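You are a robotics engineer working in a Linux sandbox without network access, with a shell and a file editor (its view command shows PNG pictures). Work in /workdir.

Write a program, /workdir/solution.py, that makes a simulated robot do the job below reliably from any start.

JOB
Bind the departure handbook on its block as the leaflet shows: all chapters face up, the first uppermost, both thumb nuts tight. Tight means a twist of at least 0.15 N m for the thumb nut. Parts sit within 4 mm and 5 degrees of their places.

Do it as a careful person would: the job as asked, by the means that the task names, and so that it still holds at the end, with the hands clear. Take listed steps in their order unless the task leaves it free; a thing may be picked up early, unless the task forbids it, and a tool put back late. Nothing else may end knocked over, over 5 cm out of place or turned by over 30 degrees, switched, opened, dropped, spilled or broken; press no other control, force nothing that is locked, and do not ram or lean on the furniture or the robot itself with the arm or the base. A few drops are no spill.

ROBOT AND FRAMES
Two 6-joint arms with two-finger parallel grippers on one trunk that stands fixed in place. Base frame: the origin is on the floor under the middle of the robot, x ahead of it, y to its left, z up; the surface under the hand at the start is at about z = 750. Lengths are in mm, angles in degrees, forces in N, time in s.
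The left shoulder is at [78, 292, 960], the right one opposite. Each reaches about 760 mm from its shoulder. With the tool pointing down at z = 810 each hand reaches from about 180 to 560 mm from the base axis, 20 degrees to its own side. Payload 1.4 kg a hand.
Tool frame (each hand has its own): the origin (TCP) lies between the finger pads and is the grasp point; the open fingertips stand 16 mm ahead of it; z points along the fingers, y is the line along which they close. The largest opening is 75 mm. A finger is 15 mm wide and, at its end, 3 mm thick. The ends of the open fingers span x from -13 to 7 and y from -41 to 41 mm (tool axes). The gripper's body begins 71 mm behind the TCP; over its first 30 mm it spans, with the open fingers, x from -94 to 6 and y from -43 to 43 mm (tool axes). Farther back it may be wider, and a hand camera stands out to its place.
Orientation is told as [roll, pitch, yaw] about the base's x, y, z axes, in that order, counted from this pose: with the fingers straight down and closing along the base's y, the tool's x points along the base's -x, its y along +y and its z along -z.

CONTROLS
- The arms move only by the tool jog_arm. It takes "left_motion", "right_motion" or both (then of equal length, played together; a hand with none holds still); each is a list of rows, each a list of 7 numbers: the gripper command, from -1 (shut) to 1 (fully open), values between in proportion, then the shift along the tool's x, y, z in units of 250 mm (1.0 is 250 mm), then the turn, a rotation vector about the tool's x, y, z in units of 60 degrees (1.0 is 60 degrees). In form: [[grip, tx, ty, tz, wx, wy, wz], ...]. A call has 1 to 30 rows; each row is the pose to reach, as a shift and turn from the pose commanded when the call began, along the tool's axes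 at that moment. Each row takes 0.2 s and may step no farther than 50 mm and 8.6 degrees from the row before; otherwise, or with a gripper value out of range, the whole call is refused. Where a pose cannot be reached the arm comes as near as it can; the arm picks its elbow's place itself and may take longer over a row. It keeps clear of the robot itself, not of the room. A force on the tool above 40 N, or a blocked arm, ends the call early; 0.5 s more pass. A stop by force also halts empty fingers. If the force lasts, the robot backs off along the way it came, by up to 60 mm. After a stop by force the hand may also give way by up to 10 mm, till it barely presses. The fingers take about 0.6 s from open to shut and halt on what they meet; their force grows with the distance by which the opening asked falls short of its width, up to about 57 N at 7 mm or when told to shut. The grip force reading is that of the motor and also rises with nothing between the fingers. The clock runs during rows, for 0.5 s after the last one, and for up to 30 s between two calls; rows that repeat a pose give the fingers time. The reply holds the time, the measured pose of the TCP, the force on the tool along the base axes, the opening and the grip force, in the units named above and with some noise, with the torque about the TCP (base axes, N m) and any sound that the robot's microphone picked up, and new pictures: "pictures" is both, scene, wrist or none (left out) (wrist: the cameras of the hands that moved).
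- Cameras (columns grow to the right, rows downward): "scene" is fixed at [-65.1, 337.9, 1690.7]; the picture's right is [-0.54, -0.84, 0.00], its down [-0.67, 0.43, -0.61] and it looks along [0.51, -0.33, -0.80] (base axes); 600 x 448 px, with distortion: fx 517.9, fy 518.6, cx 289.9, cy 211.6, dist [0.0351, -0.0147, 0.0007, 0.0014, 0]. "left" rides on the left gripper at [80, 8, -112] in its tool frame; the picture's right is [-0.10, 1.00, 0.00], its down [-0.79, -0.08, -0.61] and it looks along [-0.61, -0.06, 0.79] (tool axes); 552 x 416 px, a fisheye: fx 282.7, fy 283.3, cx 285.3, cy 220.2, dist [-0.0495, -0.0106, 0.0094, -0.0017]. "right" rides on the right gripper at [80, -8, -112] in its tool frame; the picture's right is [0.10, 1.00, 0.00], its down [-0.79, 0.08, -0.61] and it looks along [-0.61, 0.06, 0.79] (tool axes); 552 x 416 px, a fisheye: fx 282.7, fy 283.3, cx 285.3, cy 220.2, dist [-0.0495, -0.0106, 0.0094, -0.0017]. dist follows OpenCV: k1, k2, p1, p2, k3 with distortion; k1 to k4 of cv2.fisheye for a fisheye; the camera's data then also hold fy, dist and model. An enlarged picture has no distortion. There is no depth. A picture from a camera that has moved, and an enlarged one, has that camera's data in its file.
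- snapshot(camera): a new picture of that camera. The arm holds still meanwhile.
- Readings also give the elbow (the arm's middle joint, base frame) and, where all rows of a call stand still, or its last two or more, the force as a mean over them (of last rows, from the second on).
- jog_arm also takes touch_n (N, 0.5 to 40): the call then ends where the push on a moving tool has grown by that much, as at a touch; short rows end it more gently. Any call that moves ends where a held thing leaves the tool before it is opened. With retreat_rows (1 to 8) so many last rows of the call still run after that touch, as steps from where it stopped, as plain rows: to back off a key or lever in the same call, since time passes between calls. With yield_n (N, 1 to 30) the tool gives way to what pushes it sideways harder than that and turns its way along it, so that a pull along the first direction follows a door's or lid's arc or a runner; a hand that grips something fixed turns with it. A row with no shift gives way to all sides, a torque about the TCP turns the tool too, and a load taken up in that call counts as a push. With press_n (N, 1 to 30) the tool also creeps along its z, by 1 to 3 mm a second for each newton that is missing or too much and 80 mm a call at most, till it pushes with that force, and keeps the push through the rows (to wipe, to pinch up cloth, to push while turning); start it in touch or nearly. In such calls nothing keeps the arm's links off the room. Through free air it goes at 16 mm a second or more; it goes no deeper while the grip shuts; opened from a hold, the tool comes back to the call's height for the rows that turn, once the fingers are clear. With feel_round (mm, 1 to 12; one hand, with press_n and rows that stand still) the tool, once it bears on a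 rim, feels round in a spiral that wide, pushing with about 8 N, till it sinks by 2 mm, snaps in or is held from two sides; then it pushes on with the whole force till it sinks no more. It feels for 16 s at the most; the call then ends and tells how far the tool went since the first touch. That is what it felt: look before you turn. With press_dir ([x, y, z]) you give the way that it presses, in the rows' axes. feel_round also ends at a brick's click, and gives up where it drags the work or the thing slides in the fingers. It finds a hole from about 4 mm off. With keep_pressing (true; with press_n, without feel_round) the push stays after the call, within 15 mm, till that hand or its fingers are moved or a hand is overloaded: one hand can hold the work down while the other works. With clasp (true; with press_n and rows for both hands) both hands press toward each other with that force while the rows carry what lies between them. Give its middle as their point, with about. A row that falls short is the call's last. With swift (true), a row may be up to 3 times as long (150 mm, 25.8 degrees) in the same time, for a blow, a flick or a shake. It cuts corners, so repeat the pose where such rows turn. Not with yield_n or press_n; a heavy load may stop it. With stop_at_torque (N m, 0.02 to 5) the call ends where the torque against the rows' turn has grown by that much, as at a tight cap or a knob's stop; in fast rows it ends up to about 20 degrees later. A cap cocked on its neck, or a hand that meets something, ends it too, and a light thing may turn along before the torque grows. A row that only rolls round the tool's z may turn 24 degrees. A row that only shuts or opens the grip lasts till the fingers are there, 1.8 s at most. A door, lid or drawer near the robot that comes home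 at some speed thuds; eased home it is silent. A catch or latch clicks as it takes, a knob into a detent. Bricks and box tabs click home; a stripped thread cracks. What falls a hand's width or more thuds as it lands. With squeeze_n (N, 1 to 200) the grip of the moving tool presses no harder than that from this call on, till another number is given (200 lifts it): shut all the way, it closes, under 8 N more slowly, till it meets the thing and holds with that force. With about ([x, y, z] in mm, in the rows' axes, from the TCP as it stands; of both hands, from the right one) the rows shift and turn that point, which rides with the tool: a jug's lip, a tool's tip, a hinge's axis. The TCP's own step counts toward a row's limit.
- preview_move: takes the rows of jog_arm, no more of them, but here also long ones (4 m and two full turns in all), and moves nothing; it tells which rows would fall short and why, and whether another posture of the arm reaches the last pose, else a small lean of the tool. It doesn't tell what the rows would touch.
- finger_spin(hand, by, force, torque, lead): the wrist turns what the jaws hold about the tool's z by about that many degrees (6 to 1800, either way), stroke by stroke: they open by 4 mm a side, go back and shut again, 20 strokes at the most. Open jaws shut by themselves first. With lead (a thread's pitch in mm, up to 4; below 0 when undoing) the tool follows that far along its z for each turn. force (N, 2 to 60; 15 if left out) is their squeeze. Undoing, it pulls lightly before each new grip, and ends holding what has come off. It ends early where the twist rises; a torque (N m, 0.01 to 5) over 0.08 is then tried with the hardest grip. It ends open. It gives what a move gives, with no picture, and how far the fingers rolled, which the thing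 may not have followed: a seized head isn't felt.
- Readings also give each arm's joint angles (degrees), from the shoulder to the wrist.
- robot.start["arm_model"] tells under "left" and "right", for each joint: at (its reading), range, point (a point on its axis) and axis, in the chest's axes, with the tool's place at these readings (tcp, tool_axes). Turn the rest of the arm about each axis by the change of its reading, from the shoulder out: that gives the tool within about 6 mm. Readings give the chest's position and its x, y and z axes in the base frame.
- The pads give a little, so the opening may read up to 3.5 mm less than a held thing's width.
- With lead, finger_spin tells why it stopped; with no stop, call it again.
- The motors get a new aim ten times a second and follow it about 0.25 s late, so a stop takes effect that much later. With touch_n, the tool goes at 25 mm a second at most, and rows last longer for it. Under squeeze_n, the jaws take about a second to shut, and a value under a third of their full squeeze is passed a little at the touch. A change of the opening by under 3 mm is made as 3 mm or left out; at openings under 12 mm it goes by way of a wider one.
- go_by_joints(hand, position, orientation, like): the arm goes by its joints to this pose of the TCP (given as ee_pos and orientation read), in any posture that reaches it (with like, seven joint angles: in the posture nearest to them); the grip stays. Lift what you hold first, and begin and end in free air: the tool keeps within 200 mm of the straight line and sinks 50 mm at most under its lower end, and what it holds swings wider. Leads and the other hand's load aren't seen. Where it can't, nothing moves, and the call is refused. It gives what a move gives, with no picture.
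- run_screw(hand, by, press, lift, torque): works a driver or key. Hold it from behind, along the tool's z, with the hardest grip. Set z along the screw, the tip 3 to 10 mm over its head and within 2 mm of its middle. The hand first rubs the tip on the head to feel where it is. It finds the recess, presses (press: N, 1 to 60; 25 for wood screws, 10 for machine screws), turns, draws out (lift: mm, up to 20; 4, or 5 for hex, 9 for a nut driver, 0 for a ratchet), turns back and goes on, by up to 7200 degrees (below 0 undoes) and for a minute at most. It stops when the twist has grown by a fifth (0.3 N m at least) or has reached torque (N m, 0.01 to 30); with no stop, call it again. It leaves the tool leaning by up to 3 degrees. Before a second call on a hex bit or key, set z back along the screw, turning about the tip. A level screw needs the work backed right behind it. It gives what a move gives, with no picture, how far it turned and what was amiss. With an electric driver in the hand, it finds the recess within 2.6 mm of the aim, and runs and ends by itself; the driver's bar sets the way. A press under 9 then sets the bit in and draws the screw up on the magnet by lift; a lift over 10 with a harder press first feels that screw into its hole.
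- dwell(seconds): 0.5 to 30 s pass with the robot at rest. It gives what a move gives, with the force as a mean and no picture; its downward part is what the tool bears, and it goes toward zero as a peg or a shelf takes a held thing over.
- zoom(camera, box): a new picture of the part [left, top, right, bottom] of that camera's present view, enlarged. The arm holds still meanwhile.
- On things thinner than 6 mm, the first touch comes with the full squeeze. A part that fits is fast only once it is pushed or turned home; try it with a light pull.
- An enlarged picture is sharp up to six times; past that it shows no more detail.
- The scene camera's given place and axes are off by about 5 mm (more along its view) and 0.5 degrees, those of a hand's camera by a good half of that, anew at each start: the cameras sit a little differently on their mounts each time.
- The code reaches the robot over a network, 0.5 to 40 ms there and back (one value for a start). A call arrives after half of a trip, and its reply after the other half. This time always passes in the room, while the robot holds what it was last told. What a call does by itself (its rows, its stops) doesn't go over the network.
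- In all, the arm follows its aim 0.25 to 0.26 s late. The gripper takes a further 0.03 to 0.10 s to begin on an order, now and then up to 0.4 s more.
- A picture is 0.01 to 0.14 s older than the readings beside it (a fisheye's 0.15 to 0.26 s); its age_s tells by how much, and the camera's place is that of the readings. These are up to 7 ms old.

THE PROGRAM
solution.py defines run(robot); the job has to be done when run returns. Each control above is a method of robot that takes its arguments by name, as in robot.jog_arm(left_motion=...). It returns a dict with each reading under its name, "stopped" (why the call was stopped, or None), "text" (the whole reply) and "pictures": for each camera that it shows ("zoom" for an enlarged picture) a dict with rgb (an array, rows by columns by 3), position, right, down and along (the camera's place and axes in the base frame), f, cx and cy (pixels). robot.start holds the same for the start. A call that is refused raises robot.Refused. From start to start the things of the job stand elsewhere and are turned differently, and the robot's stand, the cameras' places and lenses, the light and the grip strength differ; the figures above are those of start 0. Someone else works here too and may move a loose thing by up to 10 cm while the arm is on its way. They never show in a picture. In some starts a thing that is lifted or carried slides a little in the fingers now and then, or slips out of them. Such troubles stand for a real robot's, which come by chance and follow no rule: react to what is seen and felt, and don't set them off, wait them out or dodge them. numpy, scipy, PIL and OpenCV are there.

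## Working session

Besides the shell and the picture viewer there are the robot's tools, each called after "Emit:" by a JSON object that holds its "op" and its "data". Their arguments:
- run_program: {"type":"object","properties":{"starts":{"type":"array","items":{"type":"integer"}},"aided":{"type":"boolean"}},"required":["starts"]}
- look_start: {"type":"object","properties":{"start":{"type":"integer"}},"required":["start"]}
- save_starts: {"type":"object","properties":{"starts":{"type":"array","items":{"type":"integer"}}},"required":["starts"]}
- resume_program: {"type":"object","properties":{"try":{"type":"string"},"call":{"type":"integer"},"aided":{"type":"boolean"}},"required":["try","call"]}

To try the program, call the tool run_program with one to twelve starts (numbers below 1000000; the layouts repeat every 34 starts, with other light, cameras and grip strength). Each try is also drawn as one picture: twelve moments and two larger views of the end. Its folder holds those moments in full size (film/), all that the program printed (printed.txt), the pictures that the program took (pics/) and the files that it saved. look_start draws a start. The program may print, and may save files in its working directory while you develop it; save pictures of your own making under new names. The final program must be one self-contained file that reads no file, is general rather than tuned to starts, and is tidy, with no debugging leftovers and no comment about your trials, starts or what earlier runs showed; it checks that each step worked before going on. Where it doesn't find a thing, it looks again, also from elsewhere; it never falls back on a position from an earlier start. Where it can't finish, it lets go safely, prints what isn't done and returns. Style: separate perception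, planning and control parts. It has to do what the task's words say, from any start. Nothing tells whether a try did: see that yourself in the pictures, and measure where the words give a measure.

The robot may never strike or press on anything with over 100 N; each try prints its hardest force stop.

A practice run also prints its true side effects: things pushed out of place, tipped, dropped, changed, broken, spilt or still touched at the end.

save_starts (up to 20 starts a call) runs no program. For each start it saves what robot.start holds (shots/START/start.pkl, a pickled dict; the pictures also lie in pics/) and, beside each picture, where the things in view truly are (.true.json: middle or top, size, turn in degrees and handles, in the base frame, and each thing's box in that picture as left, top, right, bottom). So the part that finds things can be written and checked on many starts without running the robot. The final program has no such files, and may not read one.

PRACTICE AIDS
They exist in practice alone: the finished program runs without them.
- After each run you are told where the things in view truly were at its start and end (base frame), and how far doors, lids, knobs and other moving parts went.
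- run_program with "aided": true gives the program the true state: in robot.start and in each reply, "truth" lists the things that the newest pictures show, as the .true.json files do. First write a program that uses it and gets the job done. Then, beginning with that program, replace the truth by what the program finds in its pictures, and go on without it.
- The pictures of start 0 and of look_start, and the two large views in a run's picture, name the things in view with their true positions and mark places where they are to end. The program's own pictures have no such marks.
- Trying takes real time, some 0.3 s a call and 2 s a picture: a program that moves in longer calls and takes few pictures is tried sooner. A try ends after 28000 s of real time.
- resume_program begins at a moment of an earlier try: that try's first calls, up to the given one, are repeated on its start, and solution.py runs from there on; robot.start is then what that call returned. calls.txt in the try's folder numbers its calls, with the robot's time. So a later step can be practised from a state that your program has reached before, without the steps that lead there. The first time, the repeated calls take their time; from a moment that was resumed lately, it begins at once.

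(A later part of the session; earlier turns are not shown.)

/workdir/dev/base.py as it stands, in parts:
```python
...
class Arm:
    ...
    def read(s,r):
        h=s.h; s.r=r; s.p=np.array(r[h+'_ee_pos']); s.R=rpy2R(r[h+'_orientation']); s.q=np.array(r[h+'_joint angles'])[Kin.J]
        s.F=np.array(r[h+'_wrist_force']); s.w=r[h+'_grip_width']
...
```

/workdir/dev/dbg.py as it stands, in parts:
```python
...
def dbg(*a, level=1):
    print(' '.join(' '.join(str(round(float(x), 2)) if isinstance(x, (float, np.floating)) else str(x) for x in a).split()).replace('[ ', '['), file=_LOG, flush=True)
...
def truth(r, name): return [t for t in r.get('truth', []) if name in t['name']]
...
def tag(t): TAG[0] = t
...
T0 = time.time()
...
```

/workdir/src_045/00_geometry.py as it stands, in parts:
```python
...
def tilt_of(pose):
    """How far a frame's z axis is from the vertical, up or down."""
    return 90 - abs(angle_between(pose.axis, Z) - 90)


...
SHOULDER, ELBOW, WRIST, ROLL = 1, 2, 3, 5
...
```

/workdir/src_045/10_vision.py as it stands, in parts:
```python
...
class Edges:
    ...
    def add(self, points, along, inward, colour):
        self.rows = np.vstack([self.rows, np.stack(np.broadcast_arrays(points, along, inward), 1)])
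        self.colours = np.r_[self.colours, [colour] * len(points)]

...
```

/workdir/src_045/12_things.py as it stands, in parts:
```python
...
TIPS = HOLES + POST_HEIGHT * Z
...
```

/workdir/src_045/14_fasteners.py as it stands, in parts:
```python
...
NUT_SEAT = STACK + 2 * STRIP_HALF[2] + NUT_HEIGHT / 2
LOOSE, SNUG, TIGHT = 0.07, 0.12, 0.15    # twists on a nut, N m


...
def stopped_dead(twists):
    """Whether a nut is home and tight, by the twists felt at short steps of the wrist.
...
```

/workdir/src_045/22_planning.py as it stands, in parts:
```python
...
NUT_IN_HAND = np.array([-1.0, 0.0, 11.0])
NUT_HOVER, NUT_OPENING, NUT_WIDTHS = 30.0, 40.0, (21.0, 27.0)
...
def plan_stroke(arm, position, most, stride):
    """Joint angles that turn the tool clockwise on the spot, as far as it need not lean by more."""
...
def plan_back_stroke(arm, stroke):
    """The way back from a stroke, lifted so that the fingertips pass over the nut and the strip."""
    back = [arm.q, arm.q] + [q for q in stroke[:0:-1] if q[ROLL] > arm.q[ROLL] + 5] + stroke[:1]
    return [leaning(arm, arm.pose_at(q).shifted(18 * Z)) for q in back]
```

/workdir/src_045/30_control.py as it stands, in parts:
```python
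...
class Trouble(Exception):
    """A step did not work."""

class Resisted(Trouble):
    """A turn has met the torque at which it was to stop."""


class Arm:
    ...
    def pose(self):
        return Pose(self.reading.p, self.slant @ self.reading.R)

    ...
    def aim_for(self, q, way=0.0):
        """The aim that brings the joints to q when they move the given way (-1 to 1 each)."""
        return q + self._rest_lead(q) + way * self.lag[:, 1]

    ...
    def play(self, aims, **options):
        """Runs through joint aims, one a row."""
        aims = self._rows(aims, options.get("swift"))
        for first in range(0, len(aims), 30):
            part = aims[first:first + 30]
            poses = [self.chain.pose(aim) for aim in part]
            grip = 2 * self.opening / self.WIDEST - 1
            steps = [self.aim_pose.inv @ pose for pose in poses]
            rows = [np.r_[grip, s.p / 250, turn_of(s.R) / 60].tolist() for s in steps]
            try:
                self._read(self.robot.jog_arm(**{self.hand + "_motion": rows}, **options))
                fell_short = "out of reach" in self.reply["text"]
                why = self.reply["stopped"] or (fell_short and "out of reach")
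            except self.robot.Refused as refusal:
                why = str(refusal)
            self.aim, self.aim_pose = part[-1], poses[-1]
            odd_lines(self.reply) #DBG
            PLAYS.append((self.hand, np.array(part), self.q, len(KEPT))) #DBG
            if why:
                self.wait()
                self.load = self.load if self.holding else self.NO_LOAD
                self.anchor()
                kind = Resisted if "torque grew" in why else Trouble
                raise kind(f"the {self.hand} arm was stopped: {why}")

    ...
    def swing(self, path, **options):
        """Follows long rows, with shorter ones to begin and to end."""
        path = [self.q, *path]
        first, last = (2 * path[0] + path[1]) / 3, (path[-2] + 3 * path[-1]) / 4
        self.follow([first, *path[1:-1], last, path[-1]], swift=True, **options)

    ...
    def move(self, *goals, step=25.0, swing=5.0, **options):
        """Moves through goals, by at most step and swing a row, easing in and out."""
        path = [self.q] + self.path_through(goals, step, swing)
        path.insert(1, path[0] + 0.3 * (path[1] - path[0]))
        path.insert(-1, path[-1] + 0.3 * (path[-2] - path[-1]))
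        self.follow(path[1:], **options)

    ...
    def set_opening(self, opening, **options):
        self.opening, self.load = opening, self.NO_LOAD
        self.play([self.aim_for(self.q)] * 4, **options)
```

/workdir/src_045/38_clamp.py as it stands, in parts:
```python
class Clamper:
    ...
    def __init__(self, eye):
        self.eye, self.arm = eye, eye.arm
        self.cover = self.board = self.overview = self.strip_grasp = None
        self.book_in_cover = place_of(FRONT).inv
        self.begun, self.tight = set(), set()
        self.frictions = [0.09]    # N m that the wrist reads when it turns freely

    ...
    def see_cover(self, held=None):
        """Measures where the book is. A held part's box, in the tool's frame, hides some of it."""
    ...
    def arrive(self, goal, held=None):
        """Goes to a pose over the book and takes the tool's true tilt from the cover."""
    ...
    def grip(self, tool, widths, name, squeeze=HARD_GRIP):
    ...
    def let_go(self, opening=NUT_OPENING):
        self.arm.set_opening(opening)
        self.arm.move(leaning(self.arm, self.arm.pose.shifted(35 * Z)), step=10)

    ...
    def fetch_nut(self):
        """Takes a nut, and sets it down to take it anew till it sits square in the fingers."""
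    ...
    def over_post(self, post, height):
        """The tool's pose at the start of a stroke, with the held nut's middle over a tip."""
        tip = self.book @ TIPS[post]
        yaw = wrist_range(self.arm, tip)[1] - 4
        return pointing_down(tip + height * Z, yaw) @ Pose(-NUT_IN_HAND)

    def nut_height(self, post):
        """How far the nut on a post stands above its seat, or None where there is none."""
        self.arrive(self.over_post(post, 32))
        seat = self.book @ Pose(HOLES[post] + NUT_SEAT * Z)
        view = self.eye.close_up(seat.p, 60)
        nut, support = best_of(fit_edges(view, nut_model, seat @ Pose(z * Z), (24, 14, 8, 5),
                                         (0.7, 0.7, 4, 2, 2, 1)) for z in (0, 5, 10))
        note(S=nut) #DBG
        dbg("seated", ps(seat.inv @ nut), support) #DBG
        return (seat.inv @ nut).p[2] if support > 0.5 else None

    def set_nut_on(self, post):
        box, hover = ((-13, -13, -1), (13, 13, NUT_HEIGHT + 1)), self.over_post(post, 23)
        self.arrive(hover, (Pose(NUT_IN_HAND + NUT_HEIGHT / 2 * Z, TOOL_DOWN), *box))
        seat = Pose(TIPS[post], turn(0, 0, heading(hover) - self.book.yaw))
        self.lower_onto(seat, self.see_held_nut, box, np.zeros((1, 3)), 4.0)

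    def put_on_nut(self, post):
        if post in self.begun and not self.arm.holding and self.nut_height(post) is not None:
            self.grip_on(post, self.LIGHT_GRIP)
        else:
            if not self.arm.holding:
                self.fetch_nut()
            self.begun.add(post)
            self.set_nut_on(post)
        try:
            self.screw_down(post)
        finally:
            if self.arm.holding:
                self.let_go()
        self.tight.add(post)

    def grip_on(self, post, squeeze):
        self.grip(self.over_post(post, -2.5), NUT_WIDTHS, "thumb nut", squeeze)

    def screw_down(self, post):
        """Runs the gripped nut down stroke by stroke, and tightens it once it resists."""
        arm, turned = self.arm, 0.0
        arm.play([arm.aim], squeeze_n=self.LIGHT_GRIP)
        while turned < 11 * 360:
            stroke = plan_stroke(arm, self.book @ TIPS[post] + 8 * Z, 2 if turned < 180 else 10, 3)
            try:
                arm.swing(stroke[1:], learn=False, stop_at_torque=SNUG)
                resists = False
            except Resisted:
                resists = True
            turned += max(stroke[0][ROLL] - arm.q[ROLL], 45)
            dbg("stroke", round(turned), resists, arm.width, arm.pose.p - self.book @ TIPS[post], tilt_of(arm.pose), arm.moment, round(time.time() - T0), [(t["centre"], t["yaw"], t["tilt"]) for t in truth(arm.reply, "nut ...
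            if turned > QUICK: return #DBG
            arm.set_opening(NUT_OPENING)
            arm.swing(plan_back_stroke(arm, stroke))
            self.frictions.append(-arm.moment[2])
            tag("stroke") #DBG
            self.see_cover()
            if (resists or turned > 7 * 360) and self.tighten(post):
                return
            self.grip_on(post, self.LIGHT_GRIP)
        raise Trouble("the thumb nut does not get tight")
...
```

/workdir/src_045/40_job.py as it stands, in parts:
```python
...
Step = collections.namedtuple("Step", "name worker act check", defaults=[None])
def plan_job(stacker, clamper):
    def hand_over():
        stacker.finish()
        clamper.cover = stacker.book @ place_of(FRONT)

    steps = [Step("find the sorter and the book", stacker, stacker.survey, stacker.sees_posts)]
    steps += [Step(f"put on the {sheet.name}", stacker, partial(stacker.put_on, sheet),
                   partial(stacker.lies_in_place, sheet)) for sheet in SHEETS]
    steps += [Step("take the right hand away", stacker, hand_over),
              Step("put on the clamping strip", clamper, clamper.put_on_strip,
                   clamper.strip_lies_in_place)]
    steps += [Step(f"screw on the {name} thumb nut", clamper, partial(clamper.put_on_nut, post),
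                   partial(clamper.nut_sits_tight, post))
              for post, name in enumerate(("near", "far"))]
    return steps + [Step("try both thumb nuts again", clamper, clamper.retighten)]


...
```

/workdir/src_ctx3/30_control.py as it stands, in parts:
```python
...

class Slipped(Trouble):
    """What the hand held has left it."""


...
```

```bash
cd /workdir && grep -E '^hard|^tighten|^TROUBLE|^shut' runs/046_start133/log.txt | awk '/^hard 1/{n++} n>=3 && n<=4' | cut -c1-150 | head -36; grep -E '^hard|^tighten|^TROUBLE|^shut' runs/046_start147/log.txt | awk '/^hard 1/{n++} n>=1 && n<=1' | cut -c1-150;  grep -E '^stroke [0-9]' runs/046_start133/log.txt | cut -c1-110 | tail -14
```

```text
hard 1 50.1 0.07
tighten 0.17 -38.0 103.38 23.8 [-0.1 0.6 -0.5 -0.8 0.5 -2.3] [0.3 -0.4 7.7]
tighten 0.22 -45.0 95.84 23.8 [0. 2. -1.6 0.5 -0.1 -2.5] [-1.2 -0.2 8.9]
tighten 0.19 -52.0 88.35 23.8 [0.3 2.1 -1.7 0.3 -0.4 -2.7] [-2. 0. 9.6]
tighten 0.25 -59.0 80.94 23.8 [0.4 1.5 -0.4 -1.4 -0.7 -2.9] [-2. 0.1 9.6]
tighten 0.24 -67.0 73.38 23.8 [0.5 1.5 -0.5 -1.7 -0.8 -2.8] [-2.6 0. 10. ]
tighten 0.11 -74.0 65.53 24.1 [0.6 -1.2 0.9 -1.4 -0.8 -2.4] [-2.5 -0.6 9.6]
tighten 0.11 -82.0 58.09 24.1 [0.7 1.3 -0. -2. -1.2 -2.3] [-3.7 0. 9.9]
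tighten 0.17 -90.0 50.92 24.1 [0.6 0.3 0.9 -1.6 -1.3 -2.3] [-4. -0.5 9.5]
tighten 0.19 -97.0 44.01 24.1 [0.6 0.4 0.6 -1.3 -1.3 -2.6] [-4. -0.5 9.4]
tighten 0.16 -106.0 35.96 24.1 [0.6 1.6 -0.6 -1.5 -1.4 -1.7] [-4.8 0.4 9.9]
tighten 0.17 -114.0 28.67 24.1 [0.7 2.2 -1.6 0.1 -1.5 -1.6] [-6.1 1. 10.6]
tighten 0.38 -118.0 23.36 24.1 [0.9 2.4 -2. 0.1 -1.4 -3.3] [-6.8 1.2 10.5]
tighten 0.33 -120.0 15.5 23.8 [0.9 1.3 0.3 -1.7 -1.1 -2.5] [-7.9 2.5 11.6]
tighten 0.32 -121.0 8.2 23.8 [1. 1. 1.1 -3.3 -1. -2.3] [-8.2 3. 12.1]
tighten 0.3 -121.0 1.17 23.4 [0.9 0. 0.3 -1.7 -1.2 -2.3] [-7.6 2.8 12.2]
shut 23.8 [1.8 -0.6 0.6] [-0. -0.2 0.4]
hard 1 49.4 0.07
tighten 0.34 -121.0 104.33 23.8 [-0.2 2. -1.2 0.6 -1.1 -3.3] [1.1 -0.1 8.5]
tighten 0.32 -122.0 96.45 23.8 [0.1 2.3 -1.3 0.6 -0.3 -3.2] [0.6 -2.6 9.6]
tighten 0.28 -122.0 88.27 23.4 [0.1 2.3 -1.2 0.4 -0.3 -2.7] [-0.1 -1.1 10.8]
tighten 0.2 -123.0 80.23 23.4 [0.3 0.8 1.1 -1.7 -0.8 -2.2] [0.6 -2. 10.3]
tighten 0.31 -123.0 73.43 23.1 [0.6 1.8 -0.3 -1.8 -0.5 -2.9] [0.1 -1.4 10.9]
tighten 0.45 -127.0 67.1 23.4 [0.7 -1.4 0.7 -1.2 -0.1 -4. ] [1. -2. 10.4]
tighten 0.47 -134.0 59.62 23.4 [0.8 2. -0.8 -1.2 -0.4 -3.9] [0.7 -1.6 10.2]
tighten 0.5 -142.0 52.72 23.4 [0.7 1.9 -0.6 -1.2 -0.3 -4.2] [0.7 -1.8 10. ]
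tighten 0.53 -149.0 45.68 23.4 [0.8 0.6 0.3 -1.1 -0.4 -4.4] [0.7 -2.4 10. ]
tighten 0.5 -156.0 38.56 23.4 [0.7 1.9 -0.6 -0.4 0.1 -4.4] [0.1 -1.9 10.2]
tighten 0.5 -163.0 31.29 23.8 [0.9 2. -0.6 0.3 -0.4 -4.2] [-0.8 -1.5 11.3]
tighten 0.57 -169.0 24.33 23.8 [0.9 1.6 0.3 -0.3 -0. -4.4] [-1.2 -1.1 11.8]
tighten 0.59 -175.0 17.22 23.8 [1. 2.2 -0.6 -0.6 -0.1 -4.3] [-2. -0.5 12.5]
tighten 0.47 -177.0 9.65 23.8 [0.8 2.3 -0.8 0.2 -0.2 -3.8] [-0.9 -0.6 12.5]
tighten 0.11 -177.0 0.73 23.1 [0.7 2.2 -0.5 0.3 -0.5 -1.9] [0.6 -2.1 12.2]
shut 23.4 [-0. 1.1 0.9] [-0.7 -0.1 0.3]
hard 0 49.7 0.07
tighten 0.48 131.0 103.54 23.4 [-0. -0.7 0.6 -1.3 0.5 -3.6] [-0.2 -0.2 7.4]
hard 1 57.2 0.08
tighten 0.14 -145.0 104.4 23.6 [0.1 2.1 -1.5 1.3 1. -2.4] [0. -0. 9.9]
tighten 0.14 -153.0 96.44 23.6 [0.1 1.8 -0.9 0.8 0.1 -2.2] [-0.2 -0.4 10.5]
tighten 0.2 -160.0 89.14 23.6 [0.1 2.2 -1.5 1. 0.7 -2.6] [-1.1 -0.9 11.1]
tighten 0.17 -168.0 81.34 23.6 [0.1 2.2 -1.2 0.5 0.3 -2.4] [-2.5 -1.5 12.4]
tighten 0.21 -176.0 73.65 23.8 [0.1 2.4 -1.3 0.2 0.9 -2.2] [-3.9 -1.5 13.7]
tighten 0.14 177.0 66.19 23.8 [-0. 2.6 -1.4 -0. 0.6 -2.2] [-5.6 -2.4 15. ]
tighten 0.22 170.0 59.15 23.8 [-0. 2.3 -0.9 -1.9 0.7 -2.5] [-5.3 -2. 14.9]
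tighten 0.21 162.0 51.88 23.8 [0.1 2.3 -1. -1.8 1.1 -2.6] [-6. -2.8 14.9]
tighten 0.29 155.0 44.99 23.8 [-0. 2.1 -0.7 -2. 0.6 -2.9] [-6.1 -2.5 14.8]
tighten 0.24 148.0 37.9 23.8 [0.1 2. -0.3 -2.3 0.5 -3. ] [-6.6 -2.6 15.1]
tighten 0.3 140.0 30.63 23.8 [0.2 -1. 0.9 -2.2 0.5 -2.9] [-6. -1.7 15.6]
tighten 0.36 133.0 23.87 23.8 [0.2 2.1 0.1 -2.1 0.6 -3.2] [-6.7 -2.5 15. ]
tighten 0.37 125.0 16.77 23.8 [0.2 1.4 0.9 -2.2 1. -3.2] [-6.9 -2.5 15.2]
tighten 0.33 118.0 9.9 23.8 [0.2 2.4 -0.9 -1.7 1.4 -3.3] [-7. -2.3 15.8]
tighten 0.36 111.0 3.08 23.8 [0.3 0.2 0.8 -2. 1.4 -3.5] [-6.6 -1.9 15.3]
shut 23.2 [0.2 0.5 -1.3] [-0.1 0.3 -0.1]
stroke 45 True 23.4 [-0.21 3.08 10.6 ] 1.08 [-0.02 -0.21 0.03] 1776 [([468.0, 281.0, 855.0], 132.0, 0), ([548.
stroke 90 False 23.8 [-7.43 0.27 14.08] 0.58 [0.11 0.25 0.1 ] 1841 [([469.0, 281.0, 855.0], 132.0, 0), ([549.0
stroke 135 False 24.1 [-3.71 2.22 11.15] 1.3 [0.06 0.31 0.12] 1887 [([469.0, 281.0, 855.0], 132.0, 0), ([549.0
stroke 180 False 24.1 [-5.72 1.39 11.1 ] 1.09 [0.09 0.29 0.09] 1919 [([469.0, 281.0, 855.0], 132.0, 0), ([549.
stroke 400 False 23.4 [-1.94 4.47 5.2 ] 0.56 [0.02 0.06 0.12] 1993 [([468.0, 281.0, 855.0], 132.0, 0), ([548.0
stroke 620 False 23.8 [-0.48 5.69 7.75] 0.52 [-0.01 -0.26 0.07] 2029 [([469.0, 281.0, 855.0], 132.0, 0), ([549
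stroke 840 False 23.4 [-2.75 3.41 4.48] 0.59 [-0.08 -0.25 0.11] 2075 [([468.0, 281.0, 855.0], 132.0, 0), ([548
stroke 1060 False 23.8 [-0.8 5.29 7.24] 0.69 [-0.07 -0.04 0.12] 2150 [([469.0, 281.0, 855.0], 132.0, 0), ([549
stroke 1280 False 23.8 [-2.13 3.51 5.08] 0.53 [-0.11 -0.31 0.13] 2203 [([469.0, 281.0, 855.0], 132.0, 0), ([54
stroke 1407 True 24.1 [-4.74 2.32 8.26] 9.05 [-0.18 -0.07 -0.01] 2243 [([468.0, 281.0, 855.0], 132.0, 0), ([54
stroke 1626 False 23.8 [-1.9 2.92 5.8 ] 0.64 [-0.04 -0.16 0.12] 2316 [([469.0, 281.0, 855.0], 132.0, 0), ([549
stroke 1847 False 23.4 [-1.77 4.91 5.04] 0.98 [-0.07 0.06 0.13] 2355 [([469.0, 281.0, 855.0], 132.0, 0), ([549
stroke 2066 False 23.8 [-1.6 4.19 6.91] 0.75 [-0.13 -0.33 0.1 ] 2398 [([469.0, 281.0, 855.0], 132.0, 0), ([549
stroke 2225 True 23.8 [-7. 3.52 9.85] 5.73 [0.03 0.08 0.01] 2444 [([467.0, 281.0, 855.0], 132.0, 0), ([547.0, 
```

```bash
cd /workdir && cat dev/ed.py && cp -r src src_046 && python3 - <<'EOF'
import re
p='src/38_clamp.py'; s=open(p).read()
i=s.index("    def put_on_nut(self, post):")
s=s[:i]+'''    def put_on_nut(self, post):
        """Starts a nut on its post, and runs it down till it is about to touch the strip."""
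        arm, height = self.arm, self.nut_height(post)
        if height is None:
            if not arm.holding:
                self.fetch_nut()
            self.begun.add(post)
            self.set_nut_on(post)
            arm.play([arm.aim], squeeze_n=self.LIGHT_GRIP)
            height = THREAD
        while height > 1.1:
            if not arm.holding:
                self.grip_on(post, self.LIGHT_GRIP)
            height -= PITCH * self.stroke(post, 2 if height > THREAD - PITCH / 2 else 10)

    def nut_is_run_down(self, post):
        height = self.nut_height(post)
        return height is not None and height < 3

    def grip_on(self, post, squeeze):
        self.grip(self.over_post(post, -2.5), NUT_WIDTHS, "thumb nut", squeeze)

    def stroke(self, post, lean):
        """Turns the gripped nut as far as the wrist goes and swings back. Returns the turns made."""
        arm = self.arm
        try:
            stroke = plan_stroke(arm, self.book @ TIPS[post] + 8 * Z, lean, 3)
            arm.swing(stroke[1:], learn=False)
            dbg("stroke", round((stroke[0] - stroke[-1])[ROLL]), post, arm.width, arm.pose.p - self.book @ TIPS[post], tilt_of(arm.pose), arm.moment, round(time.time() - T0), [(t["centre"], t["yaw"], t["tilt"]) for t in truth(arm.reply, "nut") if t["centre"][2] > 800]) #DBG
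        finally:
            arm.set_opening(NUT_OPENING)
        arm.swing(plan_back_stroke(arm, stroke))
        self.frictions.append(-arm.moment[2])
        tag("stroke") #DBG
        self.see_cover()
        return (stroke[0] - stroke[-1])[ROLL] / 360

    def twist(self, post):
        """Twists a nut bit by bit with the hardest grip. Returns whether it has stopped dead."""
        arm, twists = self.arm, []
        self.arrive(self.over_post(post, 32))
        self.grip_on(post, self.HARD_GRIP)
        dbg("hard", post, arm.reply["left_gripper_force"], np.mean(self.frictions)) #DBG
        try:
            with contextlib.suppress(Slipped):
                for q in plan_stroke(arm, arm.pose @ (NUT_IN_HAND * X), 8, 1)[1:16]:
                    arm.move(q, learn=False)
                    twists.append(arm.moment[2] - np.mean(self.frictions))
                    dbg("tighten", twists[-1], ([t["yaw"] for t in truth(arm.reply, "nut") if np.linalg.norm(t["centre"] - arm.pose.p) < 35] + ["-"])[0], arm.q[5], arm.width, (arm.aim - arm.aim_for(arm.q)).round(1), (arm.pose.p - self.book @ TIPS[post]).round(1)) #DBG
                    if stopped_dead(twists):
                        return True
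            return False
        finally:
            self.let_go()

    def tighten_nuts(self):
        """Twists the nuts by turns, so that the strip comes down evenly.

        One nut eases the other, so each has to stop dead twice running.
        """
        stops, post = [0, 0], 0
        for _ in range(30):
            post = post if stops[post] < stops[1 - post] else 1 - post
            stops[post] = stops[post] + 1 if self.twist(post) else 0
            if min(stops) == 2:
                return
        raise Trouble("a thumb nut does not get tight")


'''
s=s.replace("        self.begun, self.tight = set(), set()\n","        self.begun = set()    # posts that a nut has been brought to\n")
s=s.replace('''or None where there is none."""
        self.arrive(''','''or None where there is none."""
        if post not in self.begun or self.arm.holding:
            return None
        self.arrive(''')
open(p,'w').write(s)

p='src/30_control.py'; s=open(p).read()
s=s.replace('''class Resisted(Trouble):
    """A turn has met the torque at which it was to stop."""''','''class Slipped(Trouble):
    """What was held has left the fingers."""''')
s=s.replace('kind = Resisted if "torque grew" in why else Trouble','kind = Slipped if "left the tool" in why else Trouble')
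open(p,'w').write(s)

p='src/14_fasteners.py'; s=open(p).read()
s=s.replace("LOOSE, SNUG, TIGHT = 0.07, 0.12, 0.15    # twists on a nut, N m\n","THREAD, PITCH = 5.0, 0.8    # a nut's way down its post, in all and for each turn\nSNUG, TIGHT = 0.12, 0.15    # twists on a nut, N m\n")
open(p,'w').write(s)

p='src/40_job.py'; s=open(p).read()
s=s.replace("clamper.nut_sits_tight","clamper.nut_is_run_down").replace('Step("try both thumb nuts again", clamper, clamper.retighten)','Step("tighten the thumb nuts", clamper, clamper.tighten_nuts)')
open(p,'w').write(s)
EOF
grep -n "Resisted\|LOOSE\|QUICK\|\.tight\b" src/*.py; ./build.sh
```

```text
def sub(p, a, b, n=1):
    s=open(p).read(); assert a in s, (p, a); open(p,'w').write(s.replace(a,b,n))
def between(p, a, b, new):
    s=open(p).read(); i=s.index(a); j=s.index(b,i) if b else len(s); open(p,'w').write(s[:i]+new+s[j:])
2100 solution.py
```

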